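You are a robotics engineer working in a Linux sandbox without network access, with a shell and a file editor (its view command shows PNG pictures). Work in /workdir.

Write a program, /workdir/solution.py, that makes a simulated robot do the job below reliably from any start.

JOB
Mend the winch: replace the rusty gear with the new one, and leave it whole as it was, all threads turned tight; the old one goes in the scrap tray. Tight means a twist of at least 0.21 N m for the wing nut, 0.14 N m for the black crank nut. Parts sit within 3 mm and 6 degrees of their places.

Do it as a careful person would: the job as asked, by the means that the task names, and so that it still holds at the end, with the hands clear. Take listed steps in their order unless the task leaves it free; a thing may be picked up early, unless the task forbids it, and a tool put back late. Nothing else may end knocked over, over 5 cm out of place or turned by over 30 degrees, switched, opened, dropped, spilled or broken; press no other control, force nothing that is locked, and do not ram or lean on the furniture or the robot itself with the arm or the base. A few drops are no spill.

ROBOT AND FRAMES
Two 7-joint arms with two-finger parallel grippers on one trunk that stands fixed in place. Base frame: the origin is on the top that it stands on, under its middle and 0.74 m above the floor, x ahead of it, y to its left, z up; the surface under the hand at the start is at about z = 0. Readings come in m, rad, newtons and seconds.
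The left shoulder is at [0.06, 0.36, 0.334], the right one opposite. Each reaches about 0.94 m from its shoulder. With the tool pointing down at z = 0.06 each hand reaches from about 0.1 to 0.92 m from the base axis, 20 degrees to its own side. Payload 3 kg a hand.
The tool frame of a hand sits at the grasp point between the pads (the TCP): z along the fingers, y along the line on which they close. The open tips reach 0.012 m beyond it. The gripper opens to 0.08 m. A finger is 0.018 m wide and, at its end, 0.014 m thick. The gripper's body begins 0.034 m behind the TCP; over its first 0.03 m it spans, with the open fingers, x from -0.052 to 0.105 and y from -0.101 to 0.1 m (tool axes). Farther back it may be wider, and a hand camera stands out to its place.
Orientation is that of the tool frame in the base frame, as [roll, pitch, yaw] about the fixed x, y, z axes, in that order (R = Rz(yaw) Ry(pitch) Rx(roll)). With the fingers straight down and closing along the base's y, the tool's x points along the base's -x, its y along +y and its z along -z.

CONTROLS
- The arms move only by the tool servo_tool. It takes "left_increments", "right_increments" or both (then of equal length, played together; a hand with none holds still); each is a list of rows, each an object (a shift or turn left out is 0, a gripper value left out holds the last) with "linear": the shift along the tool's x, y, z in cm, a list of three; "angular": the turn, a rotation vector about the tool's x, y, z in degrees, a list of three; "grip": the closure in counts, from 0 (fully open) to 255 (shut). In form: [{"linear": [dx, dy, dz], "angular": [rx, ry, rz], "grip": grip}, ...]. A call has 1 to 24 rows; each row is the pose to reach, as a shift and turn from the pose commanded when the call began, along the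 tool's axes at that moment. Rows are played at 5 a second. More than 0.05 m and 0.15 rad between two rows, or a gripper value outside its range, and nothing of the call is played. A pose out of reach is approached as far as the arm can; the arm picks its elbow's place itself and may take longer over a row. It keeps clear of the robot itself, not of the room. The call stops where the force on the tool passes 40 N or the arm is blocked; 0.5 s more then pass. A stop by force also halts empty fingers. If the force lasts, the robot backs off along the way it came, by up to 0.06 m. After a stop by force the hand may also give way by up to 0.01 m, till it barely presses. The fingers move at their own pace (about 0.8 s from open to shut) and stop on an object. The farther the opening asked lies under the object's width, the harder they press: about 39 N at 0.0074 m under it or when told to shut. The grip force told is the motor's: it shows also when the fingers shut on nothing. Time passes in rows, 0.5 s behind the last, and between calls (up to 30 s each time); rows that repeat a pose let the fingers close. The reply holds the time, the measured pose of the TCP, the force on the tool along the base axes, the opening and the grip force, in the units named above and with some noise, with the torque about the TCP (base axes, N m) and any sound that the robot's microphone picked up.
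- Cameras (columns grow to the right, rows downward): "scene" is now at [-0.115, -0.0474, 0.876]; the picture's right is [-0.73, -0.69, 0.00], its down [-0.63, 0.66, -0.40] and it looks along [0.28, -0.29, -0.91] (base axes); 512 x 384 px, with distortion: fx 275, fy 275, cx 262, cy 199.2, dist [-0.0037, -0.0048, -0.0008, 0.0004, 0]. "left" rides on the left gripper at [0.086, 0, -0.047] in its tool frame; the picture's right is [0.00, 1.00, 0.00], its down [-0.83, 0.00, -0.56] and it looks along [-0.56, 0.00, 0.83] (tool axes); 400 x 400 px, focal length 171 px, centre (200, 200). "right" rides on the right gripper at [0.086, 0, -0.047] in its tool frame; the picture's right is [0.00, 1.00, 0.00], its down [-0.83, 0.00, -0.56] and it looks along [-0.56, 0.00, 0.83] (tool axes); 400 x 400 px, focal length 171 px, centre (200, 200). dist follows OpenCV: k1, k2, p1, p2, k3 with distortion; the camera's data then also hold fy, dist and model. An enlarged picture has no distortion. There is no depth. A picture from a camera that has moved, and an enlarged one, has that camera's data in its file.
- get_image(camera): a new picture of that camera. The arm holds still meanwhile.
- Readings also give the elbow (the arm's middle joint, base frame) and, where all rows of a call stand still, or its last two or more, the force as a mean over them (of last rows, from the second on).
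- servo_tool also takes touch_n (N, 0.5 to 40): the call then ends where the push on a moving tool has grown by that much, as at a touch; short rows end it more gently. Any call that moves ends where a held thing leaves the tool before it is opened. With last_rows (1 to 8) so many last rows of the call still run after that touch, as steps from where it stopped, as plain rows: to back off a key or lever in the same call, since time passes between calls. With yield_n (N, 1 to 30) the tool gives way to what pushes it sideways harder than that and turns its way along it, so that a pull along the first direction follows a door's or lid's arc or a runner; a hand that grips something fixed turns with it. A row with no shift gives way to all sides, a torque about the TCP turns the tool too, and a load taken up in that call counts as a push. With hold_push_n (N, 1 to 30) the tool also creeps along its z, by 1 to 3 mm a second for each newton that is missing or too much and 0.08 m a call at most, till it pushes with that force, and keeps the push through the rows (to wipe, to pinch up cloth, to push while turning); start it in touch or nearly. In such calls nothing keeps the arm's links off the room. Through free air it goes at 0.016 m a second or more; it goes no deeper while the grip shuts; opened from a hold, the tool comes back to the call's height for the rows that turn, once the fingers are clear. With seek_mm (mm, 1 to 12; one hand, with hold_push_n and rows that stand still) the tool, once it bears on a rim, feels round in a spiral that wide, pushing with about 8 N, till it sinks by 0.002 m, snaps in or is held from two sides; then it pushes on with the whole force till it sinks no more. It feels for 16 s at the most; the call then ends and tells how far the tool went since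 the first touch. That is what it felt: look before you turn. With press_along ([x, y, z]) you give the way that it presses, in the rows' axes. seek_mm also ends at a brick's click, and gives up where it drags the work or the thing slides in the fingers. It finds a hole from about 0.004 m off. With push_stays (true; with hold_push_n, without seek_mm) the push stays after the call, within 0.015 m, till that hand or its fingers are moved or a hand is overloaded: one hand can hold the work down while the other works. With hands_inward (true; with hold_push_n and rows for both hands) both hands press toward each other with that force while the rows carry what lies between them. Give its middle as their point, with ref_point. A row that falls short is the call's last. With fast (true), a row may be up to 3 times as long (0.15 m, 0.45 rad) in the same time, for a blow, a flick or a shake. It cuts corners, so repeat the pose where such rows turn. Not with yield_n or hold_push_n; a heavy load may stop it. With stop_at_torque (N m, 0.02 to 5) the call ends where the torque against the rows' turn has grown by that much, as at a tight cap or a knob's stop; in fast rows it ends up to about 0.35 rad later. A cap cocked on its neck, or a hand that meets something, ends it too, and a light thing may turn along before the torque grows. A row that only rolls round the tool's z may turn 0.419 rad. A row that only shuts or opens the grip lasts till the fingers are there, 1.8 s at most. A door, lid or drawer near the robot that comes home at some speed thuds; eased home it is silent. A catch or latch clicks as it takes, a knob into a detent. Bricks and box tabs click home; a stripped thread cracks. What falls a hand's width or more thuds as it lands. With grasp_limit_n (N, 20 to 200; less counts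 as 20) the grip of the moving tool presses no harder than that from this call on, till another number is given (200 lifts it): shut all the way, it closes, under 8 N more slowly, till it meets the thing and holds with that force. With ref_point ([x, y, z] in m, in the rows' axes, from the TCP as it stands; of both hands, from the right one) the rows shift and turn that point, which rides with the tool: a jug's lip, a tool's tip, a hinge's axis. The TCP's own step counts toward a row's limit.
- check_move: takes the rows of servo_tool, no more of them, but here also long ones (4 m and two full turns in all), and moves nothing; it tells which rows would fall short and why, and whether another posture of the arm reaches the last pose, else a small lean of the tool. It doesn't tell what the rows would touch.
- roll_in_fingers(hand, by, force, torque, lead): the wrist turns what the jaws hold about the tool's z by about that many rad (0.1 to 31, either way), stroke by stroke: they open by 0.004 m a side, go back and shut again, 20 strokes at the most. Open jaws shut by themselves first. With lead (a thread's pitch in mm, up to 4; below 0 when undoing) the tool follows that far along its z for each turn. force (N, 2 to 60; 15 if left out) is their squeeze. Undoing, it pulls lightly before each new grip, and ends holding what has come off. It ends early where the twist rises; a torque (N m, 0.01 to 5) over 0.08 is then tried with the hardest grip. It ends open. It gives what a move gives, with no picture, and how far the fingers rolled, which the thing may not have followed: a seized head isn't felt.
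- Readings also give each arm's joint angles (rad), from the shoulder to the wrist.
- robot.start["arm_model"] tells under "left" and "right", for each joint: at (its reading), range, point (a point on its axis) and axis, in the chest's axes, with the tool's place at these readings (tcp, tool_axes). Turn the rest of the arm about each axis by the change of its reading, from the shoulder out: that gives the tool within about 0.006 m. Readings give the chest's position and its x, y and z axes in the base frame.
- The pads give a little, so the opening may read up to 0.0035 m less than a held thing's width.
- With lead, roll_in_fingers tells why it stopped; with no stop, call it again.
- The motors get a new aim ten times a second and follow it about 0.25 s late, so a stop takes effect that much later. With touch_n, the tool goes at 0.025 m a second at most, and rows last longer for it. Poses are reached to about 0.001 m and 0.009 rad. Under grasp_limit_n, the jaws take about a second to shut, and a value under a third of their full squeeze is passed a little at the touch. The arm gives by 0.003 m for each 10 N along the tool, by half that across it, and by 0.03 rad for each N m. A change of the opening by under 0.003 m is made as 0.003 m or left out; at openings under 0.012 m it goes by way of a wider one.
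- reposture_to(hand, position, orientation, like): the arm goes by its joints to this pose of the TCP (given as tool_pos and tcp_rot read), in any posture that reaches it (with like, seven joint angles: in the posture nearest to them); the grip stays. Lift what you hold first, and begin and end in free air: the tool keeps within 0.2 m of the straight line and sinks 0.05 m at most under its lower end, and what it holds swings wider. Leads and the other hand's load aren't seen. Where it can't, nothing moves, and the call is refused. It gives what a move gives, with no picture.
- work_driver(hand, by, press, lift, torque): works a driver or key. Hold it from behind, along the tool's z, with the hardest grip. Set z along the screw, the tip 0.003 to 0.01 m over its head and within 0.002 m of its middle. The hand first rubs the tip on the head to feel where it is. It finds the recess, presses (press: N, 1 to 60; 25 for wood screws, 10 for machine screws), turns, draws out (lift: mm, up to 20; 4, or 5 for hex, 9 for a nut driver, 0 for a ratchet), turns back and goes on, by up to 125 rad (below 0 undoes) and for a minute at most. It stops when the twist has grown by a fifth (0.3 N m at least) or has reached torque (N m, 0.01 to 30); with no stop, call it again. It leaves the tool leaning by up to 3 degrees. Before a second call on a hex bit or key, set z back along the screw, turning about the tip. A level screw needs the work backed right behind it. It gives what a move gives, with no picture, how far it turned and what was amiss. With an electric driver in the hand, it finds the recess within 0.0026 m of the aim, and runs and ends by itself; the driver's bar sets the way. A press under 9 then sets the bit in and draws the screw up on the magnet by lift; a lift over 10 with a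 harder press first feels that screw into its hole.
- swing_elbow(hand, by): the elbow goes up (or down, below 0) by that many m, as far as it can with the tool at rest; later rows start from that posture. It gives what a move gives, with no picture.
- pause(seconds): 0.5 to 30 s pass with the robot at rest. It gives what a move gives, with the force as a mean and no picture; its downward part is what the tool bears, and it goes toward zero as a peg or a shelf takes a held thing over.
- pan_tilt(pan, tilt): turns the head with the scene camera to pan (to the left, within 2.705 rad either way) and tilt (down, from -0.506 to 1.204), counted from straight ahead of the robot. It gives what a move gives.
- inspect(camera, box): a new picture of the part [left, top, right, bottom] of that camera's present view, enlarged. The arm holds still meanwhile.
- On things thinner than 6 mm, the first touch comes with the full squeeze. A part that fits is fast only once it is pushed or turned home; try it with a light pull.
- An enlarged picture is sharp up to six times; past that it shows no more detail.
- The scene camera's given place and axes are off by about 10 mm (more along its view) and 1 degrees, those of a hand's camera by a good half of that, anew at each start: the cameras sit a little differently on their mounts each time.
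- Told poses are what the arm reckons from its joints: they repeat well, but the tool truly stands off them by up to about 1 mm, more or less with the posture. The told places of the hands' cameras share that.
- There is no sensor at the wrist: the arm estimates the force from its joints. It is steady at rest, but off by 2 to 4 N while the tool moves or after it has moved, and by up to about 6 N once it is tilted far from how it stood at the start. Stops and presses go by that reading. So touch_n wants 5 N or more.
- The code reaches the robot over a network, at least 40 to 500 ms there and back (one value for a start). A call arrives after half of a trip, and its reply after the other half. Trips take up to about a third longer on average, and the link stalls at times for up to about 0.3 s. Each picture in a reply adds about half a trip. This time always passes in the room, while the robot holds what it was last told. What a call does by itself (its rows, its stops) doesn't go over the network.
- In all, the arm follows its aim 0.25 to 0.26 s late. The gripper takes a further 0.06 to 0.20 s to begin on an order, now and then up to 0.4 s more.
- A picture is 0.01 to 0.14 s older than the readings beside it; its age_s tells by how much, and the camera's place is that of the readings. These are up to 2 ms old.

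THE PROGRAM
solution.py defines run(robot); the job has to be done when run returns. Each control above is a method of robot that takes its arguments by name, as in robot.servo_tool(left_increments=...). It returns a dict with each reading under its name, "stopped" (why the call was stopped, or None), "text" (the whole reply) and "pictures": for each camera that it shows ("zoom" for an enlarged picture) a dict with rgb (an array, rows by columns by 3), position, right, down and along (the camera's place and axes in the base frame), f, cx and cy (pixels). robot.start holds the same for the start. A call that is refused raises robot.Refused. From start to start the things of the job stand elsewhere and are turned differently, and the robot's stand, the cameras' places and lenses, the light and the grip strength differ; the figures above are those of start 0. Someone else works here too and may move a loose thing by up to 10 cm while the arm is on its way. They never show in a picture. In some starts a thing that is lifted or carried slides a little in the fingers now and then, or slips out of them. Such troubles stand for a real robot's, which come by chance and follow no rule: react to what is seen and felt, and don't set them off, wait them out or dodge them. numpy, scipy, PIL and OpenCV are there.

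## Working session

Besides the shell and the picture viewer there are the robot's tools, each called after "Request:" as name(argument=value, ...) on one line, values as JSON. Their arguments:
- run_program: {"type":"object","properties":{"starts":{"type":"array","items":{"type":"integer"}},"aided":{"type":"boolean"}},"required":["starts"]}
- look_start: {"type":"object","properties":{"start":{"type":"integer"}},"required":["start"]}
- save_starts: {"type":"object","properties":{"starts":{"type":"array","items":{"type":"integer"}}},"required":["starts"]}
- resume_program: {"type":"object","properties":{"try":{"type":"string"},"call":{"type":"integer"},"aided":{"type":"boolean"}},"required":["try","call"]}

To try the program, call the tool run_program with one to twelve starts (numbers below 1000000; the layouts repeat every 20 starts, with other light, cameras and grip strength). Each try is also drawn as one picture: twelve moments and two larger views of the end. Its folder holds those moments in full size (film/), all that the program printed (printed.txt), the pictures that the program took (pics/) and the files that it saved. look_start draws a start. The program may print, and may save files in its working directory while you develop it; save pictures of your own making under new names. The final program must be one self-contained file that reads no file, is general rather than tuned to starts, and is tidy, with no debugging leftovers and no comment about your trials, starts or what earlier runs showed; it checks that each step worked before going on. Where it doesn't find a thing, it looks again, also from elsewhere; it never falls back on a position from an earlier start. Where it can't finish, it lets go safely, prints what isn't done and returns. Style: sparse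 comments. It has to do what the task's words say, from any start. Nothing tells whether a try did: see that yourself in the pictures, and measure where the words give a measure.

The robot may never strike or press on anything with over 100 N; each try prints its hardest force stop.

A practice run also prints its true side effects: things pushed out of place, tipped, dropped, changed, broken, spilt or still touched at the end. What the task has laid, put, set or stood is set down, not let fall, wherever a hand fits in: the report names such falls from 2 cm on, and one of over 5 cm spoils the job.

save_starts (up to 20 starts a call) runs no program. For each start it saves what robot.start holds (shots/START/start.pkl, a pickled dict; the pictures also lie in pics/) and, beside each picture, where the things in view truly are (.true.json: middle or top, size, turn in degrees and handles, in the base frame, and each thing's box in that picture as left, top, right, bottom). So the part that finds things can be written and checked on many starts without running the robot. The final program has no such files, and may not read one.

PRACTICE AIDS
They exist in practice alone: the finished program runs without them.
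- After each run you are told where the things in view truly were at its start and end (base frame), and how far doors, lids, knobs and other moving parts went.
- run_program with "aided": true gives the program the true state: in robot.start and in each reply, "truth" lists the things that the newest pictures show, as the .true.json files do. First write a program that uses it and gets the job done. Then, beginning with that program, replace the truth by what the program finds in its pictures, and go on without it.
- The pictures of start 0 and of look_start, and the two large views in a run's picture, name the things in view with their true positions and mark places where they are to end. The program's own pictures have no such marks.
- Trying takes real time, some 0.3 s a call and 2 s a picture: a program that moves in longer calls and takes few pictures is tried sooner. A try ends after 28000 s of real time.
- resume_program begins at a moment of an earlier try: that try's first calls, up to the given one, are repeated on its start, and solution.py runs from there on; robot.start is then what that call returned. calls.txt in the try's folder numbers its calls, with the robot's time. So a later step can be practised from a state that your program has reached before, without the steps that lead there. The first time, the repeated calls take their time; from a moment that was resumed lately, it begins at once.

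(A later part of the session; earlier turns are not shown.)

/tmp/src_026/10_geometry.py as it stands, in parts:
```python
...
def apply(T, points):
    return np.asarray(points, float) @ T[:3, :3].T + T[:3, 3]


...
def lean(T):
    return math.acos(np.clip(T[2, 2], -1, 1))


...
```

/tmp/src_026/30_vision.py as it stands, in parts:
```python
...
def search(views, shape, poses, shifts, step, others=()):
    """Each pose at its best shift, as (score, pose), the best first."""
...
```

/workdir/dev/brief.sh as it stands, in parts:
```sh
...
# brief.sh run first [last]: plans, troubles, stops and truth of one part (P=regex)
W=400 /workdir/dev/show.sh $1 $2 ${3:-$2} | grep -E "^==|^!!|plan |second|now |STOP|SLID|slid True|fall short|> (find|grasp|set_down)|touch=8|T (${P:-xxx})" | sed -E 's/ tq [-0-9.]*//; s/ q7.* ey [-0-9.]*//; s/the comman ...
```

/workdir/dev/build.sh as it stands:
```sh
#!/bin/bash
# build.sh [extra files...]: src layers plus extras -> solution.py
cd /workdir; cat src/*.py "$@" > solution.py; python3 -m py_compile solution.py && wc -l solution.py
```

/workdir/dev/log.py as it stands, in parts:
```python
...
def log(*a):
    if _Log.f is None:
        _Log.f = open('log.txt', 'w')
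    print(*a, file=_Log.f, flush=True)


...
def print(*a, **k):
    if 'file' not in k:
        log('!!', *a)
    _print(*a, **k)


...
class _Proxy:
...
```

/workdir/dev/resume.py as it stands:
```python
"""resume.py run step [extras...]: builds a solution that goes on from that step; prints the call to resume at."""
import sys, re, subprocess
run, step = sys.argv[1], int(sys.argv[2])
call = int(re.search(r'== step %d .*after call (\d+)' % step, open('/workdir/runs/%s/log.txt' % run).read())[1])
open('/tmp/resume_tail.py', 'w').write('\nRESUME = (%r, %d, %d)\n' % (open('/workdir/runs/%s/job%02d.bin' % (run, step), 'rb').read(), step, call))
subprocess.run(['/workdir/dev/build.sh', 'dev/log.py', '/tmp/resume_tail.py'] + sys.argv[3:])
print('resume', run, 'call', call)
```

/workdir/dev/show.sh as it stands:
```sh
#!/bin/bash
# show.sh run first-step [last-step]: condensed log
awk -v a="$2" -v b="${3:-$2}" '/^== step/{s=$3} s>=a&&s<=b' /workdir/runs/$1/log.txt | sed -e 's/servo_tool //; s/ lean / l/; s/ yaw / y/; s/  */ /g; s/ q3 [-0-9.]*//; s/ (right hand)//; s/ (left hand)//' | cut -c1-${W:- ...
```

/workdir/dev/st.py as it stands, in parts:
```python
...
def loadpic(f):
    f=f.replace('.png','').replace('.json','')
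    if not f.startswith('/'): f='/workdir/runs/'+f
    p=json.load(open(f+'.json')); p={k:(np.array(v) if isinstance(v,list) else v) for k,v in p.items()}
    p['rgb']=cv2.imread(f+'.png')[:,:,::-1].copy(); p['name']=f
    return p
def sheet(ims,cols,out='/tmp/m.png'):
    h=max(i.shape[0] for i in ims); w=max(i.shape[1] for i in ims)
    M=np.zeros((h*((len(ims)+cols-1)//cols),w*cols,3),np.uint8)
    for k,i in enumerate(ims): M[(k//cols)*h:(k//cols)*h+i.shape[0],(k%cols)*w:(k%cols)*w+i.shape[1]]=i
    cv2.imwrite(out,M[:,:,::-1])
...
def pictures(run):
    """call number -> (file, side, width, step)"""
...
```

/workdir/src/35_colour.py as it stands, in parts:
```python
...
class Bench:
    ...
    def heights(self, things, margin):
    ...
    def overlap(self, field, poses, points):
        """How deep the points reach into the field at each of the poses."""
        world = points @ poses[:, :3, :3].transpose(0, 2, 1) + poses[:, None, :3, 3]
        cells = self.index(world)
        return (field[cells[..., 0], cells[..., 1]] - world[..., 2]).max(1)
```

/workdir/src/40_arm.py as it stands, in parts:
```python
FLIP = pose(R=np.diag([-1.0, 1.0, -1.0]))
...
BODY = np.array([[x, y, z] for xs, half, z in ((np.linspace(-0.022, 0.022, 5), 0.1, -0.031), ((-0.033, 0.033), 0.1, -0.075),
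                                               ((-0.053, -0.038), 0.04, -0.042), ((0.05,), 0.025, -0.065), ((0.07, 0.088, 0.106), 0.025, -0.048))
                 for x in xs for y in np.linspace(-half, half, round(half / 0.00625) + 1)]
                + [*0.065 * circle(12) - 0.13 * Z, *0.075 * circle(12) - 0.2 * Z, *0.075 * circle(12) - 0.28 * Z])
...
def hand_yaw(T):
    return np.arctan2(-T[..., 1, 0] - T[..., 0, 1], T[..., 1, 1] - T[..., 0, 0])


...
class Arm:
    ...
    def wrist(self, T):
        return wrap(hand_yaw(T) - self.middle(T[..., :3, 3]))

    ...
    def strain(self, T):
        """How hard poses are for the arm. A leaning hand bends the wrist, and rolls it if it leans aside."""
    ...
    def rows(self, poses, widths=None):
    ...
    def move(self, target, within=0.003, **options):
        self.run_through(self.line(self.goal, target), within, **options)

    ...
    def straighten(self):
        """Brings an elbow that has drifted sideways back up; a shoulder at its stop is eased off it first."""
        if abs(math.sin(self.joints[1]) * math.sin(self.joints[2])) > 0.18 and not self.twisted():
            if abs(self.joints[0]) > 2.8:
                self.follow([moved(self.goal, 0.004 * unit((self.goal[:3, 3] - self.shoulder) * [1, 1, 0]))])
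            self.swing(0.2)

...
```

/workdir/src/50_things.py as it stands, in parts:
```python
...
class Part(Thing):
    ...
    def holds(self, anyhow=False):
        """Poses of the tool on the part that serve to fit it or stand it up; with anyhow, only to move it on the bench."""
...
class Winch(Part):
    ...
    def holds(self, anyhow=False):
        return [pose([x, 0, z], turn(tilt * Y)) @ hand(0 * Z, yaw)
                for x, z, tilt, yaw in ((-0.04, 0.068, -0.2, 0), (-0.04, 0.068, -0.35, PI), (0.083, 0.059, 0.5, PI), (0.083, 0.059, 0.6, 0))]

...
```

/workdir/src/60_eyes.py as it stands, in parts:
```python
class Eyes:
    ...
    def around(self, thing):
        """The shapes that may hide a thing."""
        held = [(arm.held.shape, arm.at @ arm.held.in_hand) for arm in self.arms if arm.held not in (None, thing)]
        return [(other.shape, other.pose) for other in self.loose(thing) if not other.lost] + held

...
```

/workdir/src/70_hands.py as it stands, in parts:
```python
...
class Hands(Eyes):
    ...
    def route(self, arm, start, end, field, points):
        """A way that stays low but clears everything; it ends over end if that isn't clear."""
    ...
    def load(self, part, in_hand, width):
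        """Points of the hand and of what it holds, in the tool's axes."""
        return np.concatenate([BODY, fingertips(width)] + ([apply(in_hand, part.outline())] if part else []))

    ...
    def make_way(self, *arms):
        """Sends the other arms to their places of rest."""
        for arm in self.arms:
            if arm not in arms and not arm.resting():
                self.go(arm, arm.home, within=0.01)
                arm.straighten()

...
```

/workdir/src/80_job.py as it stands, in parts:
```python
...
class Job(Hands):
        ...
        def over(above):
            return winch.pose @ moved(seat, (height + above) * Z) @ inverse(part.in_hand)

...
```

```bash
cd /workdir; sed -n '/^class Bench/,$p' src/35_colour.py; cat > /tmp/x_holds.py <<'E'
TILTS = 0.6, -0.55, 0.85, -0.8, 1.05, -1.0
def run(robot):
    import re
    Job.__init__ = _resumed_init
    job = Job(_Proxy(robot))
    job.make_way()
    part = job.new
    fields = [job.heights(part, margin=m) for m in (0.015, 0.005, 0)]
    for hold in part.holds(True):
        start = part.pose @ hold
        s = ''
        for arm in job.arms:
            if arm.strain(start) < 0.13:
                poses = [*job.route(arm, arm.goal, start, job.heights(), job.load(None, None, 0.05))[::5], start]
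                t = robot.check_move(**arm.rows(poses))['text']
                m = re.search(r'\(row (\d+): (.*?); short by ([\d.]+)', t)
                s += ' | %s %.3f w%.1f %s' % (arm.side[0], arm.strain(start), arm.wrist(start), 'OK' if not m else '%s %s %s' % (m[1], m[2].replace('the arm would meet the', '').replace(' at its end (1 is at the shoulder)', ''), m[3]))
        if s:
            log('##', start[:3, 2].round(2), 'y%.0f' % math.degrees(hand_yaw(start)), 'cr %.3f low %.3f' % (max(0, job.bench.overlap(fields[0], start[None], BODY)[0]), apply(start, BODY)[:, 2].min()), s)
E
python3 dev/resume.py 049_start228 10 /tmp/x_holds.py
```

```text
class Bench:
    """A map of the bench from above. What isn't seen as bare wood is taken to rise steeply."""
    CELL, ORIGIN = 0.005, np.array([-0.15, -1.0])

    def __init__(self):
        x, y = np.meshgrid(np.arange(-0.15, 0.8, self.CELL), np.arange(-1.0, 1.0, self.CELL), indexing='ij')
        self.cells = np.stack([x, y, 0 * x], -1)
        self.bare = np.zeros(x.shape, bool)

    def learn(self, *views):
        for view in views:
            uv = view.project(self.cells)
            wood = sample(colours(view)['wood'].astype(np.float32), uv.clip(-10, 2000)) > 0.5
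            near = self.distance(view.camera()[:3, 3]) < 0.55
            self.bare |= cv2.morphologyEx((wood & near & view.inside(uv)).astype(np.uint8), cv2.MORPH_OPEN, np.ones((3, 3), np.uint8)) > 0

    def is_bare(self, point):
        return self.bare[self.distance(point) < 0.05].mean() > 0.8

    def distance(self, point):
        return np.linalg.norm(self.cells[..., :2] - point[:2], axis=2)

    def index(self, points):
        cells = np.round((points[..., :2] - self.ORIGIN) / self.CELL).astype(np.int32)
        return cells.clip(0, np.array(self.bare.shape, np.int32) - 1)

    def footprint(self, points, margin=0.0):
        mask = cv2.fillConvexPoly(np.zeros(self.bare.shape, np.uint8), cv2.convexHull(self.index(points)[:, ::-1].copy()), 1)
        return self.widened(mask, margin) > 0

    def widened(self, field, margin):
        return cv2.dilate(field, cv2.getStructuringElement(cv2.MORPH_ELLIPSE, (2 * round(margin / self.CELL) + 1,) * 2))

    def strange(self):
        return cv2.morphologyEx((~self.bare).astype(np.uint8), cv2.MORPH_OPEN, np.ones((4, 4), np.uint8))

    def back(self):
        return np.flatnonzero(self.bare.sum(1) > 60).max(initial=0)

    def elbow_room(self):
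        """How far each place is from the unknown things before the robot, and from what may lie along the back edge."""
        clutter = self.strange() * (self.cells[..., 0] > 0.2)
        clutter[max(self.back() - 20, 0):] = 1
        return cv2.distanceTransform(1 - clutter, cv2.DIST_L2, 5) * self.CELL

    def heights(self, things, margin):
        strange = self.strange()
        depth = cv2.dilate(cv2.distanceTransform(strange, cv2.DIST_L2, 5).clip(0, 100), np.ones((1, 25), np.uint8))
        behind = np.cumsum(strange * (self.cells[..., 0] > 0.2), 0)  # a thing may lean back over bare wood
        field = (self.CELL * np.maximum(2 * depth * strange, 2.8 * behind) - 0.0005).clip(None, 0.27).astype(np.float32)
        rear = np.maximum.accumulate(strange * (self.cells[..., 0] > self.cells[self.back(), 0, 0] - 0.15))
        field = np.maximum(field, np.where(cv2.dilate(rear, np.ones((1, 41), np.uint8)), 0.2, -1), dtype=np.float32)  # thin spouts overhang
        field[self.back() + 1:] = 0.27  # a wall may rise behind the bench
        for shape, T in things:
            for _, hull in shape.solids:
                points = apply(T, hull)
                field[self.footprint(points) & (field < points[:, 2].max())] = points[:, 2].max()
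        return self.widened(field, margin)

    def overlap(self, field, poses, points):
        """How deep the points reach into the field at each of the poses."""
        world = points @ poses[:, :3, :3].transpose(0, 2, 1) + poses[:, None, :3, 3]
        cells = self.index(world)
        return (field[cells[..., 0], cells[..., 1]] - world[..., 2]).max(1)
2043 solution.py
resume 049_start228 call 309
```

Request:
resume_program(try="049_start228", call=309)

```text
start 228: the program ran to its end; ended at 680 s after 27 calls; force stops 0; side effects: none; picture: runs/050_start228/film.png
truly, at the start (base frame, m): winch frame middle [0.316, -0.208, 0.055], turned -95.0 degrees; new gear middle [0.185, -0.333, 0.044], turned 71.0 degrees; winch cover plate middle [0.316, -0.207, 0.06], turned -95.0 degrees; winch crank middle [0.349, -0.239, 0.106], turned -95.0 degrees; wing nut middle [0.322, -0.132, 0.067], turned -95.0 degrees; wing nut middle [0.309, -0.283, 0.067], turned -95.0 degrees; black crank nut middle [0.313, -0.236, 0.108], turned -95.0 degrees; winch scrap top [0.367, -0.605, 0.004], turned -118.0 degrees; scrap tray middle [0.367, -0.605, 0.018], turned -118.0 degrees; leaflet middle [0.528, -0.206, 0.133], turned -90.0 degrees; oil can middle [0.58, 0.18, 0.093], turned -75.0 degrees; wire brush middle [0.57, -0.72, 0.02], turned -98.0 degrees
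truly, at the end (base frame, m): winch frame middle [0.315, -0.207, 0.055], turned -96.0 degrees; new gear middle [0.185, -0.333, 0.044], turned 71.0 degrees; winch cover plate middle [0.431, 0.14, 0.006], turned -60.0 degrees; winch crank middle [0.2, -0.137, 0.024], turned -121.0 degrees; wing nut middle [0.331, 0.08, 0.01], turned -90.0 degrees; wing nut middle [0.21, 0.041, 0.01], turned -120.0 degrees; black crank nut middle [0.29, -0.04, 0.008], turned -147.0 degrees; rusty gear middle [0.367, -0.605, 0.048], turned 151.0 degrees; winch scrap top [0.367, -0.605, 0.004], turned -118.0 degrees; scrap tray middle [0.367, -0.605, 0.018], turned -118.0 degrees; oil can middle [0.58, 0.18, 0.093], turned -75.0 degrees; wire brush middle [0.57, -0.72, 0.02], turned -98.0 degrees
```

```bash
cd /workdir; grep '##\|Trace' runs/050_start228/log.txt;  python3 dev/resume.py 049_start238 10 /tmp/x_holds.py
```

```text
## [-0.43 -0.37 -0.83] y41 cr 0.000 low 0.093  | r 0.077 w-0.3 6  robot's body 0.02 | l 0.087 w2.9 9  other arm 0.011
## [-0.57 -0.49 -0.66] y41 cr 0.000 low 0.076  | r 0.040 w-0.3 9  robot's body 0.005 | l 0.010 w2.9 10  robot's body 0.011
## [-0.65 -0.57 -0.5 ] y41 cr 0.012 low 0.062  | r 0.018 w-0.3 9  robot's body 0.006 | l 0.015 w2.9 10  robot's body 0.024
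## [-0.49  0.17 -0.85] y161 cr 0.000 low 0.073  | r 0.116 w1.8 4 joint 4 0.034 | l 0.061 w-1.3 9  other arm 0.049
## [-0.68  0.23 -0.7 ] y161 cr 0.000 low 0.045  | r 0.073 w1.8 4 joint 4 0.035 | l 0.047 w-1.3 9  robot's body 0.004
## [-0.8   0.27 -0.54] y161 cr 0.000 low 0.024  | r 0.047 w1.8 4 joint 4 0.034 | l 0.059 w-1.3 9 the arm is stretched 0.012
## [-0.39 -0.34 -0.85] y-139 cr 0.000 low 0.073  | l 0.040 w-0.2 9  other arm 0.023
## [-0.54 -0.47 -0.7 ] y-139 cr 0.009 low 0.045  | l 0.002 w-0.2 9  other arm 0.013
## [-0.63 -0.55 -0.54] y-139 cr 0.005 low 0.024  | l 0.009 w-0.2 9  robot's body 0.003
## [ 0.1  -0.51 -0.85] y-79 cr 0.034 low 0.073  | l 0.098 w0.8 9  other arm 0.085
## [ 0.14 -0.7  -0.7 ] y-79 cr 0.044 low 0.045  | l 0.084 w0.8 9  other arm 0.092
## [ 0.16 -0.83 -0.54] y-79 cr 0.052 low 0.024  | l 0.095 w0.8 9  robot's body 0.073
## [-0.53  0.18 -0.83] y-19 cr 0.000 low 0.093  | r 0.078 w-1.3 8  robot's body 0.024 | l 0.058 w1.8 9  other arm 0.02
## [-0.71  0.24 -0.66] y-19 cr 0.000 low 0.076  | r 0.043 w-1.3 10  robot's body 0.03 | l 0.047 w1.8 9  robot's body 0.007
## [-0.82  0.28 -0.5 ] y-19 cr 0.000 low 0.062  | r 0.020 w-1.3 10  robot's body 0.03 | l 0.062 w1.8 9 the arm is stretched 0.029
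2043 solution.py
resume 049_start238 call 395
```

Request:
resume_program(try="049_start238", call=395)

```text
start 238: the program ran to its end; ended at 779 s after 34 calls; force stops 0; side effects: none; picture: runs/051_start238/film.png
truly, at the start (base frame, m): winch frame middle [0.121, -0.142, 0.055], turned -10.0 degrees; new gear middle [0.236, -0.359, 0.044], turned 143.0 degrees; winch cover plate middle [0.121, -0.142, 0.06], turned -10.0 degrees; winch crank middle [0.156, -0.113, 0.106], turned -10.0 degrees; black crank nut middle [0.15, -0.147, 0.108], turned -10.0 degrees; leaflet middle [0.413, -0.246, 0.133], turned -95.0 degrees; oil can middle [0.48, 0.13, 0.093], turned -75.0 degrees; wire brush middle [0.47, -0.77, 0.02], turned -98.0 degrees
truly, at the end (base frame, m): winch frame middle [0.243, 0.09, 0.055], turned 46.0 degrees; new gear middle [0.236, -0.359, 0.044], turned 143.0 degrees; winch cover plate middle [0.25, -0.739, 0.006], turned -30.0 degrees; winch crank middle [0.27, -0.046, 0.024], turned 0.0 degrees; wing nut middle [0.349, -0.679, 0.01], turned 0.0 degrees; black crank nut middle [0.21, -0.081, 0.008], turned -30.0 degrees; rusty gear middle [0.199, -0.566, 0.048], turned -143.0 degrees; winch scrap top [0.181, -0.545, 0.004], turned -83.0 degrees; scrap tray middle [0.181, -0.545, 0.018], turned -83.0 degrees; wire brush middle [0.47, -0.77, 0.02], turned -98.0 degrees; oil can middle [0.48, 0.13, 0.093], turned -75.0 degrees
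```

```bash
cd /workdir; grep '##\|Trace' runs/051_start238/log.txt
```

```text
## [-0.3  -0.48 -0.83] y58 cr 0.038 low 0.093  | r 0.055 w0.2 9  robot's body 0.021 | l 0.105 w3.1 9  other arm 0.032
## [-0.4  -0.64 -0.66] y58 cr 0.069 low 0.076  | r 0.024 w0.2 OK | l 0.060 w3.1 OK
## [-0.46 -0.73 -0.5 ] y58 cr 0.100 low 0.062  | r 0.004 w0.2 OK | l 0.081 w3.1 OK
## [ 0.26 -0.5  -0.83] y118 cr 0.000 low 0.093  | l 0.105 w-2.1 9  robot's body 0.094
## [-0.24  0.46 -0.85] y118 cr 0.047 low 0.073  | r 0.069 w1.3 5 joint 4 0.064
## [ 0.35 -0.66 -0.66] y118 cr 0.000 low 0.076  | l 0.116 w-2.1 9  robot's body 0.094
## [-0.34  0.63 -0.7 ] y118 cr 0.079 low 0.045  | r 0.038 w1.3 4 joint 4 0.007
## [-0.39  0.74 -0.54] y118 cr 0.096 low 0.024  | r 0.017 w1.3 4 joint 4 0.008
## [-0.52  0.02 -0.85] y178 cr 0.094 low 0.073  | r 0.096 w2.3 OK | l 0.033 w-1.1 OK
## [-0.72  0.03 -0.7 ] y178 cr 0.108 low 0.045  | r 0.066 w2.3 OK | l 0.050 w-1.1 OK
## [-0.84  0.03 -0.54] y178 cr 0.147 low 0.024  | r 0.066 w2.3 OK | l 0.061 w-1.1 9 the arm is stretched 0.006
## [-0.28 -0.44 -0.85] y-122 cr 0.037 low 0.073  | l 0.017 w-0.0 9  other arm 0.011
## [-0.38 -0.61 -0.7 ] y-122 cr 0.065 low 0.045  | l 0.000 w-0.0 OK
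## [-0.45 -0.71 -0.54] y-122 cr 0.096 low 0.024  | l 0.026 w-0.0 OK
## [-0.26  0.5  -0.83] y-62 cr 0.050 low 0.093  | r 0.062 w-1.9 OK | l 0.125 w1.0 9  other arm 0.071
## [ 0.24 -0.46 -0.85] y-62 cr 0.000 low 0.073  | l 0.107 w1.0 9  robot's body 0.076
## [-0.35  0.66 -0.66] y-62 cr 0.083 low 0.076  | r 0.032 w-1.9 OK
## [ 0.34 -0.63 -0.7 ] y-62 cr 0.000 low 0.045  | l 0.110 w1.0 9  other arm 0.093
## [-0.41  0.77 -0.5 ] y-62 cr 0.100 low 0.062  | r 0.013 w-1.9 OK
## [-0.56  0.02 -0.83] y-2 cr 0.058 low 0.093  | r 0.022 w-0.8 OK | l 0.037 w2.1 OK
## [-0.75  0.03 -0.66] y-2 cr 0.111 low 0.076  | r 0.000 w-0.8 OK | l 0.053 w2.1 OK
## [-0.87  0.03 -0.5 ] y-2 cr 0.154 low 0.062  | r 0.000 w-0.8 OK | l 0.063 w2.1 9 the arm is stretched 0.016
```

```bash
cd /workdir; for r in 031_start128 035_start178; do awk '/^== step/{s=$3} s<=10' runs/$r/log.txt | awk '/> grasp left new/{exit} /right=/{l=$0} END{print l}' | cut -c1-170; done; cat > /tmp/x_holds.py <<'E'
TILTS = 0.6, -0.55, 0.85, -0.8
def run(robot):
    import re
    Job.__init__ = _resumed_init
    job = Job(_Proxy(robot))
    job.make_way()
    part = job.new
    r, l = job.arms
    holds = [h for h in part.holds(True) if l.strain(part.pose @ h) < 0.065 and abs(l.wrist(part.pose @ h)) < 2.2]
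    log('##', ' | '.join('y%.0f l%.0f' % (math.degrees(hand_yaw(part.pose @ h)), math.degrees(lean(part.pose @ h @ FLIP))) for h in holds))
    for radius, out, z in ((0.35, 0.8, 0.33), (0.35, 0.4, 0.33), (0.35, 1.2, 0.33), (0.35, 1.57, 0.33), (0.5, 1.57, 0.33), (0.5, 1.2, 0.33), (0.5, 0.8, 0.4)):
        r.move(r.over(r.around(radius, -out, z)), 0.02); r.straighten()
        s = ''
        for hold in holds:
            start = part.pose @ hold
            poses = [*job.route(l, l.goal, start, job.heights(), job.load(None, None, 0.05))[::5], start]
            t = robot.check_move(**l.rows(poses))['text']
            m = re.search(r'\(row (\d+): (.*?); short by ([\d.]+)', t)
            s += ' | %s' % ('OK' if not m else '%s %s' % (m[2][-4:], m[3]))
        log('##', radius, out, r.joints[:4].round(2), s)
E
python3 dev/resume.py 049_start228 10 /tmp/x_holds.py
```

```text
  #330 check_move right=21 right hand would fall short: row 4, 5, 6, 7, 8, 9, 10, 11, 12, 13, 14, 15, 16, 17, 18, 19, 20, 21 (row 4: joint 2, 4 at its end (1 is at the sh
  #396 check_move right=21 right hand would fall short: row 5, 6, 7, 8, 9, 10, 11, 12, 13, 14, 15, 16, 17, 18, 19, 20, 21 (row 5: joint 4 at its end (1 is at the shoulder
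2044 solution.py
resume 049_start228 call 309
```

Request:
resume_program(try="049_start228", call=309)

```text
start 228: the program ran to its end; ended at 701 s after 53 calls; force stops 0; side effects: none; picture: runs/052_start228/film.png
truly, at the start (base frame, m): winch frame middle [0.316, -0.208, 0.055], turned -95.0 degrees; new gear middle [0.185, -0.333, 0.044], turned 71.0 degrees; winch cover plate middle [0.316, -0.207, 0.06], turned -95.0 degrees; winch crank middle [0.349, -0.239, 0.106], turned -95.0 degrees; wing nut middle [0.322, -0.132, 0.067], turned -95.0 degrees; wing nut middle [0.309, -0.283, 0.067], turned -95.0 degrees; black crank nut middle [0.313, -0.236, 0.108], turned -95.0 degrees; winch scrap top [0.367, -0.605, 0.004], turned -118.0 degrees; scrap tray middle [0.367, -0.605, 0.018], turned -118.0 degrees; leaflet middle [0.528, -0.206, 0.133], turned -90.0 degrees; oil can middle [0.58, 0.18, 0.093], turned -75.0 degrees; wire brush middle [0.57, -0.72, 0.02], turned -98.0 degrees
truly, at the end (base frame, m): winch frame middle [0.315, -0.207, 0.055], turned -96.0 degrees; new gear middle [0.185, -0.333, 0.044], turned 71.0 degrees; winch cover plate middle [0.431, 0.14, 0.006], turned -60.0 degrees; winch crank middle [0.2, -0.137, 0.024], turned -121.0 degrees; wing nut middle [0.331, 0.08, 0.01], turned -90.0 degrees; wing nut middle [0.21, 0.041, 0.01], turned -120.0 degrees; black crank nut middle [0.29, -0.04, 0.008], turned -147.0 degrees; rusty gear middle [0.367, -0.605, 0.048], turned 151.0 degrees; winch scrap top [0.367, -0.605, 0.004], turned -118.0 degrees; wire brush middle [0.57, -0.72, 0.02], turned -98.0 degrees; scrap tray middle [0.367, -0.605, 0.018], turned -118.0 degrees; oil can middle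 [0.58, 0.18, 0.093], turned -75.0 degrees
```

```bash
cd /workdir; grep '##\|Trace\|Setb' runs/052_start228/log.txt;  python3 dev/resume.py 049_start238 10 /tmp/x_holds.py
```

```text
## y161 l32 | y161 l46 | y-139 l32 | y-139 l46 | y-19 l34 | y-19 l49
## 0.35 0.8 [-0.63 -0.63 -0.16  2.67]  |  arm 0.049 | body 0.004 |  arm 0.023 |  arm 0.013 |  arm 0.02 | body 0.007
## 0.35 0.4 [-0.4  -0.63  0.    2.67]  | body 0.024 | body 0.004 |  arm 0.023 | body 0.003 | body 0.003 | body 0.007
## 0.35 1.2 [-0.89 -0.65 -0.3   2.66]  |  arm 0.06 |  arm 0.023 |  arm 0.023 |  arm 0.025 |  arm 0.068 | body 0.007
## 0.35 1.57 [-1.23 -0.65 -0.32  2.66]  |  arm 0.061 | body 0.004 |  arm 0.012 |  arm 0.011 |  arm 0.079 | body 0.007
## 0.5 1.57 [-1.12 -0.14 -0.44  2.23]  |  arm 0.061 | body 0.004 | body 0.012 |  arm 0.013 |  arm 0.068 | body 0.007
## 0.5 1.2 [-0.92 -0.14 -0.28  2.23]  |  arm 0.06 | body 0.004 |  arm 0.012 |  arm 0.013 |  arm 0.078 | body 0.007
## 0.5 0.8 [-0.7  -0.19 -0.1   2.11]  |  arm 0.061 |  arm 0.02 |  arm 0.021 |  arm 0.025 |  arm 0.066 | body 0.007
2044 solution.py
resume 049_start238 call 395
```

Request:
resume_program(try="049_start238", call=395)

```text
start 238: the program ran to its end; ended at 796 s after 52 calls; force stops 0; side effects: none; picture: runs/053_start238/film.png
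truly, at the start (base frame, m): winch frame middle [0.121, -0.142, 0.055], turned -10.0 degrees; new gear middle [0.236, -0.359, 0.044], turned 143.0 degrees; winch cover plate middle [0.121, -0.142, 0.06], turned -10.0 degrees; winch crank middle [0.156, -0.113, 0.106], turned -10.0 degrees; black crank nut middle [0.15, -0.147, 0.108], turned -10.0 degrees; leaflet middle [0.413, -0.246, 0.133], turned -95.0 degrees; oil can middle [0.48, 0.13, 0.093], turned -75.0 degrees; wire brush middle [0.47, -0.77, 0.02], turned -98.0 degrees
truly, at the end (base frame, m): winch frame middle [0.243, 0.09, 0.055], turned 46.0 degrees; new gear middle [0.236, -0.359, 0.044], turned 143.0 degrees; winch cover plate middle [0.25, -0.739, 0.006], turned -30.0 degrees; winch crank middle [0.27, -0.046, 0.024], turned 0.0 degrees; wing nut middle [0.349, -0.679, 0.01], turned 0.0 degrees; wing nut middle [0.369, 0.18, 0.01], turned 0.0 degrees; black crank nut middle [0.21, -0.081, 0.008], turned -30.0 degrees; rusty gear middle [0.199, -0.566, 0.048], turned -143.0 degrees; winch scrap top [0.181, -0.545, 0.004], turned -83.0 degrees; wire brush middle [0.47, -0.77, 0.02], turned -98.0 degrees; oil can middle [0.48, 0.13, 0.093], turned -75.0 degrees
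```

```bash
cd /workdir; grep '##\|Trace' runs/053_start238/log.txt
```

```text
## y178 l32 | y178 l46 | y-122 l32 | y-122 l46 | y-2 l34 | y-2 l49
## 0.35 0.8 [-0.65 -0.63 -0.14  2.67]  | OK | OK |  arm 0.011 | OK | OK | OK
## 0.35 0.4 [-0.4  -0.62  0.    2.66]  |  arm 0.01 |  arm 0.003 | OK | OK |  arm 0.008 | OK
## 0.35 1.2 [-0.88 -0.65 -0.29  2.66]  | OK | OK |  arm 0.011 |  arm 0.083 | OK | OK
## 0.35 1.57 [-1.23 -0.65 -0.32  2.66]  | OK | OK | OK | OK | OK | OK
## 0.5 1.57 [-1.12 -0.15 -0.44  2.23]  | OK | OK | OK | OK | OK | OK
## 0.5 1.2 [-0.92 -0.14 -0.27  2.23]  | OK | OK | OK | OK | OK | OK
## 0.5 0.8 [-0.7  -0.18 -0.09  2.1 ]  | OK | OK |  arm 0.01 |  arm 0.083 | OK | OK
```

```bash
cd /workdir; grep -n '!!\|== step\|limit at\|STOP.*force' runs/049_start239/log.txt | grep -v 'touch\|torque' | cut -c1-210 | sed 's/servo_tool//'; W=150 dev/show.sh 049_start239 2 | grep -v '^ T wing\|^ T new\|^ T rus\|^ T bl\|cover\|crank' | sed 's/ q7 .*ey [-0-9.]*//' | head -42
```

```text
1:== step 1 survey after call 0
48:== step 2 make_room after call 37
64:  #49  left_=8 t109 [248.3 -45.5 68.4] yaw -148.9 lean 11.4 f[-1.  1. -1.] tq 0.06 w 51.9 q3 0.17 q7 -1.92 q2 0.28 ey 0.22 STOP row 5 (left hand): the force on the tool passed its limit at 40 N (th
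75:!! Trying again: the winch did not follow the hand
105:== step 3 outer after call 71
129:== step 4 take_off black nut after call 81
190:== step 5 take_off crank after call 125
228:== step 6 take_off wing nut after call 142
324:== step 7 take_off wing nut after call 210
428:== step 8 take_off cover plate after call 282
474:== step 9 scrap after call 306
537:!! Trying again: the left arm fell short
550:!! Trying again: the left arm fell short
563:!! Trying again: the left arm fell short
606:== step 10 put_on new gear after call 374
645:== step 11 put_on cover plate after call 398
693:== step 12 screw_on wing nut after call 427
711:!! Trying again: the wing nut is not where it was
756:!! Stopped: there is no way to put the wing nut aside. Not done: fit the wing nut, fit the wing nut, fit the crank, fit the black nut, put the winch back, clear the hands.
757:!! steps 12
== step 2 make_room after call 37
 > slide_winch 
 > plan_slide 
 plan ('left', '[-40.0 0.0 68.0] y0.0 l11.5', '[242.9 -69.1 -0.0] yaw -147.9 lean 0.0')
 > grasp left winch 
 #38 right=11 t88 [303.7 -611.1 329.6] y-1.2 l0.1 f[2. 2. 1.] tq 0.09 w 80.0
 #39 left_=20 t93 [239.2 -47.3 134.6] y-147.9 l11.2 f[ 2. 1. -1.] tq 0.00 w 65.1
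 #41 inspect camer=left box=[83, 74, 329, 320]
 match n3034 [207.5 -67.6 0.0] y-147.7 l0.0 q 0.64 (2.3s)
 #42 left_=1 t97 [240.9 -45.7 134.5] y-147.8 l11.3 f[ 0. 1. -1.] tq 0.02 w 65.1
 #43 left_=2 t99 [241.4 -45.5 92.3] y-147.8 l11.3 f[ 1. 1. -1.] tq 0.00 w 65.1
 #45 inspect camer=left box=[58, 86, 358, 386]
 match n3034 [207.7 -67.5 0.1] y-147.6 l0.0 q 0.74 (2.3s)
 #46 left_=1 t102 [241.4 -45.3 92.6] y-147.8 l11.3 f[ 1. 1. -1.] tq 0.01 w 65.1
 #47 left_=8 touch=8 t105 [241.8 -45.4 67.9] y-147.7 l11.3 f[ 0. 1. -1.] tq 0.11 w 65.1
 #48 left_=1 t107 [242.0 -45.7 68.2] y-147.8 l11.2 f[ 2. -0. 0.] tq -0.12 w 51.9
 #49 left_=8 t109 [248.3 -45.5 68.4] y-148.9 l11.4 f[-1. 1. -1.] tq 0.06 w 51.9 STOP row 5: the force on the tool passed its 
 T winch frame [0.213, -0.066, 0.055] y-149.0 t0 z0.0
 #50 left_=1 t110 [248.3 -45.5 68.4] y-148.9 l11.4 f[-1. 1. -1.] tq 0.01 w 65.5
 #51 left_=1 t111 [248.2 -45.5 98.8] y-148.8 l11.3 f[ 0. 1. -2.] tq 0.00 w 65.5
 #53 inspect camer=left box=[61, 83, 353, 375]
 match n3034 [212.8 -66.7 0.4] y-148.7 l0.3 q 0.73 (1.9s)
!! Trying again: the winch did not follow the hand
 #54 left_=1 t115 [248.2 -45.6 98.3] y-148.9 l11.4 f[ 0. 1. -2.] tq 0.02 w 71.8
 #55 left_=2 t117 [247.5 -45.1 154.9] y-148.9 l11.3 f[-0. 0. -2.] tq -0.11 w 71.8
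 #56 left_=2 t118 [248.8 -45.7 154.8] y-148.7 l0.0 f[-0. 0. -0.] tq 0.03 w 71.8
 > slide_winch 
 > plan_slide 
 plan ('left', '[-40.0 0.0 68.0] y0.0 l11.5', '[237.8 -66.7 0.0] yaw -148.7 lean 0.0')
 > grasp left winch 
 #57 left_=2 t121 [247.3 -46.7 135.5] y-148.5 l11.5 f[ 0. 1. -1.] tq 0.09 w 65.5
 #59 inspect camer=left box=[82, 72, 328, 318]
 match n3034 [213.0 -66.5 0.0] y-148.7 l0.0 q 0.64 (1.6s)
 #60 left_=1 t125 [247.4 -46.6 135.6] y-148.4 l11.4 f[ 0. 1. -2.] tq 0.05 w 65.5
 #61 left_=2 t127 [247.0 -46.3 93.2] y-148.4 l11.5 f[ 0. 1. -1.] tq -0.05 w 65.5
 #63 inspect camer=left box=[56, 83, 357, 384]
 match n3034 [213.3 -66.4 0.1] y-148.7 l0.0 q 0.73 (1.1s)
 #64 left_=1 t130 [246.9 -46.2 93.3] y-148.4 l11.4 f[ 0. 1. -1.] tq -0.04 w 65.5
 #65 left_=8 touch=8 t133 [247.6 -46.3 67.8] y-148.6 l11.4 f[-1. 1. -1.] tq 0.23 w 65.5
 #66 left_=1 t135 [247.3 -45.9 67.8] y-148.6 l11.5 f[ 0. 2. -0.] tq -0.01 w 51.9
 #67 left_=6 t137 [266.9 -45.3 67.7] y-149.2 l11.8 f[-14. 1. 1.] tq -0.18 w 51.9
 #68 left_=1 t139 [266.9 -45.3 67.7] y-149.2 l11.7 f[-1. 1. -2.] tq -0.01 w 65.9
```

```bash
cd /workdir; grep '#49 ' runs/049_start239/log.txt | cut -c100-400; sed -n '500,566p' runs/049_start239/log.txt | grep -v '  T ' | sed -e 's/servo_tool //; s/ lean / l/; s/ yaw / y/; s/  */ /g; s/ tq [-0-9.]*//; s/hand would fall short: row[0-9, ]*//' | cut -c1-175 | tail -n +3 | head -34; W=170 dev/show.sh 049_start239 12 | grep -v '^ T\|^ match n2\|inspect' | sed 's/ q7 .*ey [-0-9.]*//; s/ tq [-0-9.]*//; s/hand would fall short: row[0-9, ]*//' | cut -c1-140 | head -40
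```

```text
 q3 0.17 q7 -1.92 q2 0.28 ey 0.22 STOP row 5 (left hand): the force on the tool passed its limit at 40 N (the readings are from after the stop); the commanded pose is now the measured one
 #323 left_=1 t719 [206.3 -79.5 97.7] y-119.1 l0.0 f[0. 0. 0.] w 16.8 q3 -0.19 q7 -0.90 q2 0.22 ey 0.21
 > lift left rusty gear
 #324 left_=24 touch=12 t725 [206.2 -79.3 213.3] y-119.1 l0.0 f[ 2. 0. -3.] w 16.8 q3 -0.19 q7 -0.81 q2 -0.07 ey 0.30
 > set_down left 
 #325 left_=8 t727 [189.2 80.4 114.2] y-120.1 l0.1 f[ 0. 0. -2.] w 16.8 q3 -0.29 q7 -0.84 q2 -0.20 ey 0.35
 > trace_held left
 #327 inspect camer=left box=[104, 161, 257, 314]
 nominal q 0.63 [189.2 80.1 28.3] y-150.1 l0.2
 match n228 [189.1 79.9 27.8] y-150.1 l0.2 q 0.63 (0.2s)
 hold [0.3 0.2 85.7] y30.0 l0.0 slid False change [ 0. -0. 0.] [0. 0. 0.] world [189.5 80.1 28.5] yaw -150.1 lean 0.0
 #328 left_=1 t731 [189.3 79.9 114.2] y-120.1 l0.0 f[-0. 0. -2.] w 16.8 q3 -0.29 q7 -0.84 q2 -0.20 ey 0.35
 #329 left_=11 touch=6 t734 [189.5 79.4 85.6] y-120.1 l0.0 f[ 1. -1. -1.] w 16.8 q3 -0.30 q7 -0.91 q2 -0.05 ey 0.30 STOP row 11 (left hand): touch; line
 #330 left_=1 t735 [189.6 79.3 85.7] y-120.1 l0.0 f[ 0. -0. 1.] w 30.8 q3 -0.30 q7 -0.91 q2 -0.05 ey 0.30
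 #331 left_=1 t736 [189.6 80.5 115.5] y-120.1 l0.0 f[ 1. 0. -1.] w 30.8 q3 -0.28 q7 -0.84 q2 -0.20 ey 0.35
 #333 inspect camer=left box=[119, 147, 250, 278]
 match n228 [189.6 80.0 -0.0] y-150.2 l0.0 q 0.72 (0.1s)
 > choose rusty gear 
 plan ('left', '[0.0 0.0 87.9] y-30.0 l31.5', '[289.2 -405.6 4.0] yaw -77.5 lean 0.0')
 > grasp left rusty gear 
 #334 left_=1 t740 [189.7 80.4 134.8] y-120.1 l0.0 f[ 1. -0. -0.] w 30.8 q3 -0.27 q7 -0.83 q2 -0.29 ey 0.38
 #335 left_=10 t743 [189.6 80.4 134.4] y179.9 l31.4 f[ 0. 1. -2.] w 30.8 q3 -1.44 q7 -2.12 q2 -0.53 ey 0.43
 #336 swing_elbow hand=left by=0.2 t745 [189.1 80.3 135.0] y179.9 l31.4 f[ 0. 1. -1.] w 30.8 q3 -0.69 q7 -2.57 q2 -0.15 ey 0.34
 #338 inspect camer=left box=[100, 68, 268, 236]
 match n228 [189.4 80.2 -0.0] y-150.5 l0.0 q 0.76 (0.1s)
 #339 left_=1 t749 [189.1 80.3 135.0] y179.4 l31.4 f[-0. 1. -0.] w 30.8 q3 -0.69 q7 -2.58 q2 -0.15 ey 0.34
 #340 left_=14 touch=8 t752 [188.4 80.7 87.6] y179.4 l31.5 f[-1. 1. -1.] w 30.8 q3 -0.67 q7 -2.80 q2 0.07 ey 0.27
 #341 left_=1 t754 [188.5 80.7 87.8] y179.5 l31.4 f[-1. 1. -1.] w 16.8 q3 -0.67 q7 -2.80 q2 0.07 ey 0.27
 > lift left rusty gear
 #342 left_=4 touch=12 t756 [189.1 81.1 105.5] y179.5 l31.4 f[-1. 2. -3.] w 16.8 q3 -0.68 q7 -2.71 q2 -0.02 ey 0.30
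 #343 left_=22 t763 [278.0 -349.1 140.5] y-116.7 l31.5 f[ 1. 1. -2.] w 16.8 q3 0.50 q7 -1.11 q2 0.77 ey 0.14
 SLID? rusty gear [ 1.8 -0.4 2.6] tilt 0 vs 0.1
 #344 left_=19 t768 [187.3 80.5 106.3] y179.8 l31.4 f[-1. 1. -2.] w 16.8 q3 1.35 q7 -2.77 q2 -0.07 ey 0.28
 SLID? rusty gear [ 3.8 -0.6 4.7] tilt 0 vs 0.1
!! Trying again: the left arm fell short
== step 12 screw_on wing nut after call 427
 > start_thread wing nut
 > choose wing nut 
 plan ('left', '[0.0 0.0 24.0] y0.0 l0.0', '[296.2 -25.9 58.0] yaw -149.3 lean 0.0')
 > grasp left wing nut 
 #428 left_=2 t923 [254.2 -49.7 134.8] y-149.5 l0.3 f[ 1. -0. 0.] w 65.5
 #429 left_=3 t925 [298.2 8.2 134.4] y-127.7 l0.5 f[ 1. 0. -1.] w 65.5
 #430 left_=4 t926 [342.5 65.3 134.6] y-105.5 l0.4 f[-0. -0. -0.] w 65.5
 #431 left_=4 t928 [386.5 122.8 134.5] y-82.3 l0.4 f[1. 0. 1.] w 65.5
 #432 left_=4 t930 [430.1 181.3 134.6] y-59.7 l0.4 f[ 1. -0. 0.] w 17.2
 #435 left_=1 t933 [430.0 180.9 134.8] y-59.8 l0.4 f[ 1. -0. 0.] w 17.2
 #436 left_=3 t935 [430.9 180.3 47.6] y-59.8 l0.2 f[ 0. -1. -1.] w 17.2
!! Trying again: the wing nut is not where it was
 > recover
 #439 left_=1 t938 [430.8 180.3 47.9] y-59.8 l0.2 f[ 0. -1. -1.] w 23.4
 #440 left_=4 t940 [429.9 180.6 155.7] y-59.8 l0.2 f[ 1. -1. -1.] w 23.4
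 #441 left_=1 t941 [431.5 180.2 154.7] y-59.8 l0.2 f[ 1. -1. -0.] w 23.4
 > find wing nut
 #442 left_=3 t943 [430.1 179.6 199.7] y-70.7 l0.1 f[-0. 0. -1.] w 23.4
 > on_seat left wing nut
 > guesses left wing nut 0.1200
 #449 left_=14 t958 [430.4 179.8 199.5] y26.8 l0.2 f[ 2. 0. -2.] w 23.4
 > on_seat left wing nut
 > second_look left wing nut 
 second 0.77 [493.1 179.1 -0.0] y126.0 l0.0
 > start_thread wing nut
 > choose wing nut 
 plan None
 > park wing nut 
 > choose wing nut 
 plan None
 > choose wing nut 
 plan None
 > give_up
 #452 right=1 t962 [303.6 -611.2 329.6] y-1.0 l0.1 f[ 1. 2. -0.] w 80.0
 #453 left_=1 t963 [430.4 179.8 199.4] y26.6 l0.2 f[ 2. 0. -2.] w 37.4
 #454 left_=5 t965 [430.1 180.0 330.1] y26.6 l0.3 f[ 1. 1. -1.] w 37.4
!! Stopped: there is no way to put the wing nut aside. Not done: fit the wing nut, fit the wing nut, fit the crank, fit the black nut, put t
!! steps 12
```

```bash
cd /workdir; grep -n 'limit at' runs/049_start239/log.txt | cut -c1-130; W=170 dev/show.sh 049_start233 5 | grep -v '^ T wing\|^ T new\|^ T rus\|^ T bl\|cover\|^ match\|inspect\|swing' | sed 's/ q7 .*ey [-0-9.]*//; s/ tq [-0-9.]*//' | cut -c1-130 | sed -n '14,60p'; python3 - <<'E'
import sys; sys.path.insert(0,'/workdir/dev')
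from st import *
P=pictures('049_start233')
print([(k) for k,v in P.items() if v[3]==5])
E
```

```text
64:  #49 servo_tool left_=8 t109 [248.3 -45.5 68.4] yaw -148.9 lean 11.4 f[-1.  1. -1.] tq 0.06 w 51.9 q3 0.17 q7 -1.92 q2 0.28 ey
184:  #121 servo_tool left_=11 touch=6 t283 [269.7 99.9 16.4] yaw -89.8 lean 0.3 f[ 0. -1. -1.] tq 0.06 w 28.1 q3 0.00 q7 -0.65 q2
 SLID? winch crank [-38.3 -30.9 89.5] tilt 75 vs 0.2
 T winch crank [0.276, 0.105, 0.053] y-84.0 t75 z-0.003
!! Trying again: the crank slipped out of the fingers
 > find crank
 #127 right=1 t297 [219.0 54.2 138.9] y100.7 l0.3 f[-2. 0. -1.] w 0.0
 #128 right=3 t299 [219.9 55.1 200.5] y113.9 l0.2 f[-3. 0. -1.] w 0.0
 > on_seat right crank
 T winch crank [0.273, 0.148, 0.019] y-30.0 t91 z-0.006
 > trace_fitted crank
 > guesses right crank 0.1200
 #137 right=14 t326 [219.7 54.5 199.7] y-148.6 l0.2 f[-2. -0. -0.] w 0.0
 > on_seat right crank
 > trace_fitted crank
 > second_look right crank 
 second 0.41 [247.3 102.8 24.3] y174.4 l89.4
 > guesses right crank 0.1200
 #152 right=24 t376 [219.8 54.8 200.3] y38.0 l0.1 f[-2. -1. 1.] w 0.0
 #153 right=3 t377 [219.7 54.8 199.9] y16.5 l0.1 f[-0. -2. -0.] w 0.0
 > on_seat right crank
 > trace_fitted crank
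 > second_look right crank 
 second 0.22 [195.4 -17.2 7.2] y21.1 l30.8
 > second_look right crank 
 second 0.13 [226.2 76.1 16.2] y4.4 l31.5
 > guesses right crank 0.1500
 #168 right=20 t420 [220.0 54.9 300.4] y160.1 l0.1 f[-2. -1. -1.] w 0.0
 > on_seat right crank
 > trace_fitted crank
 > guesses right crank 0.3500
 #179 right=13 t452 [220.2 55.0 300.1] y68.0 l0.1 f[-3. -1. -1.] w 0.0
 > on_seat right crank
 > trace_fitted crank
 > second_look right crank 
 second 0.31 [190.0 71.0 24.2] y-20.1 l91.4
 > guesses right crank 0.3500
 #196 right=20 t505 [220.1 54.7 199.7] y-148.3 l0.2 f[-2. -0. -1.] w 0.0
 > on_seat right crank
 > trace_fitted crank
 > second_look right crank 
 second 0.15 [177.5 89.7 24.2] y-148.0 l88.5
 > second_look right crank 
 second 0.37 [186.6 178.1 21.8] y170.8 l57.9
 > second_look right crank 
 second 0.12 [-49.7 -50.7 -0.0] y-62.8 l0.0
 > guesses right crank 0.3500
 > give_up
 #217 right=1 t561 [220.2 54.7 199.6] y-148.5 l0.2 f[-2. 0. -1.] w 13.9
[122, 130, 132, 134, 136, 139, 141, 143, 145, 147, 149, 151, 155, 157, 159, 161, 163, 165, 167, 170, 172, 174, 176, 178, 181, 183, 185, 187, 189, 191, 193, 195, 198, 200, 202, 204, 206, 208, 210, 212, 214, 216]
```

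```bash
cd /workdir; W=170 dev/show.sh 049_start233 5 | grep -v '^ T wing\|^ T new\|^ T rus\|^ T bl\|cover\|inspect\|swing' | sed 's/ q7 .*ey [-0-9.]*//; s/ tq [-0-9.]*//' | cut -c1-130 | sed -n '12,19p'; grep '#121 ' runs/049_start233/log.txt | cut -c1-50 >/dev/null; sed -n 178,186p runs/049_start239/log.txt | cut -c1-260 | grep '#' | sed 's/q3.*ey//'; python3 - <<'E'
import sys; sys.path.insert(0,'/workdir/dev')
from st import *
P=pictures('049_start233')
ims=[cv2.resize((255*(loadpic(P[k][0])['rgb']/255.)**0.7).astype(np.uint8),(440,440)) for k in (132,143,157,172,183,200)]
sheet(ims,3)
E
```

```text
 #123 right=1 t290 [219.2 54.9 135.4] y100.8 l0.2 f[-1. -0. 0.] w 43.1
 #124 right=10 touch=8 t292 [218.9 54.5 101.9] y100.7 l0.2 f[-1. -2. 1.] w 43.1
 #125 right=1 t294 [218.8 54.5 101.9] y100.7 l0.3 f[-1. -2. 1.] w 32.5
 > lift right crank
 #126 right=9 touch=12 t296 [218.9 54.2 138.0] y100.7 l0.3 f[-0. 0. -1.] w 0.0 STOP row 8: the held thing left the tool; the comma
 SLID? winch crank [-38.3 -30.9 89.5] tilt 75 vs 0.2
 T winch crank [0.276, 0.105, 0.053] y-84.0 t75 z-0.003
!! Trying again: the crank slipped out of the fingers
  #120 servo_tool left_=1 t280 [269.6 99.9 43.6] yaw -89.8 lean 0.3 f[ 0. -1. -1.] tq 0.00 w 28.1  0.25
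  #121 servo_tool left_=11 touch=6 t283 [269.7 99.9 16.4] yaw -89.8 lean 0.3 f[ 0. -1. -1.] tq 0.06 w 28.1  0.22 STOP row 10 (left hand): the force on the tool passed its limit at 40 N (the readings are from after the stop); the comm
  #122 servo_tool left_=1 t284 [269.7 99.9 16.2] yaw -89.8 lean 0.3 f[ 1. -0. -0.] tq 0.06 w 42.1  0.22
```

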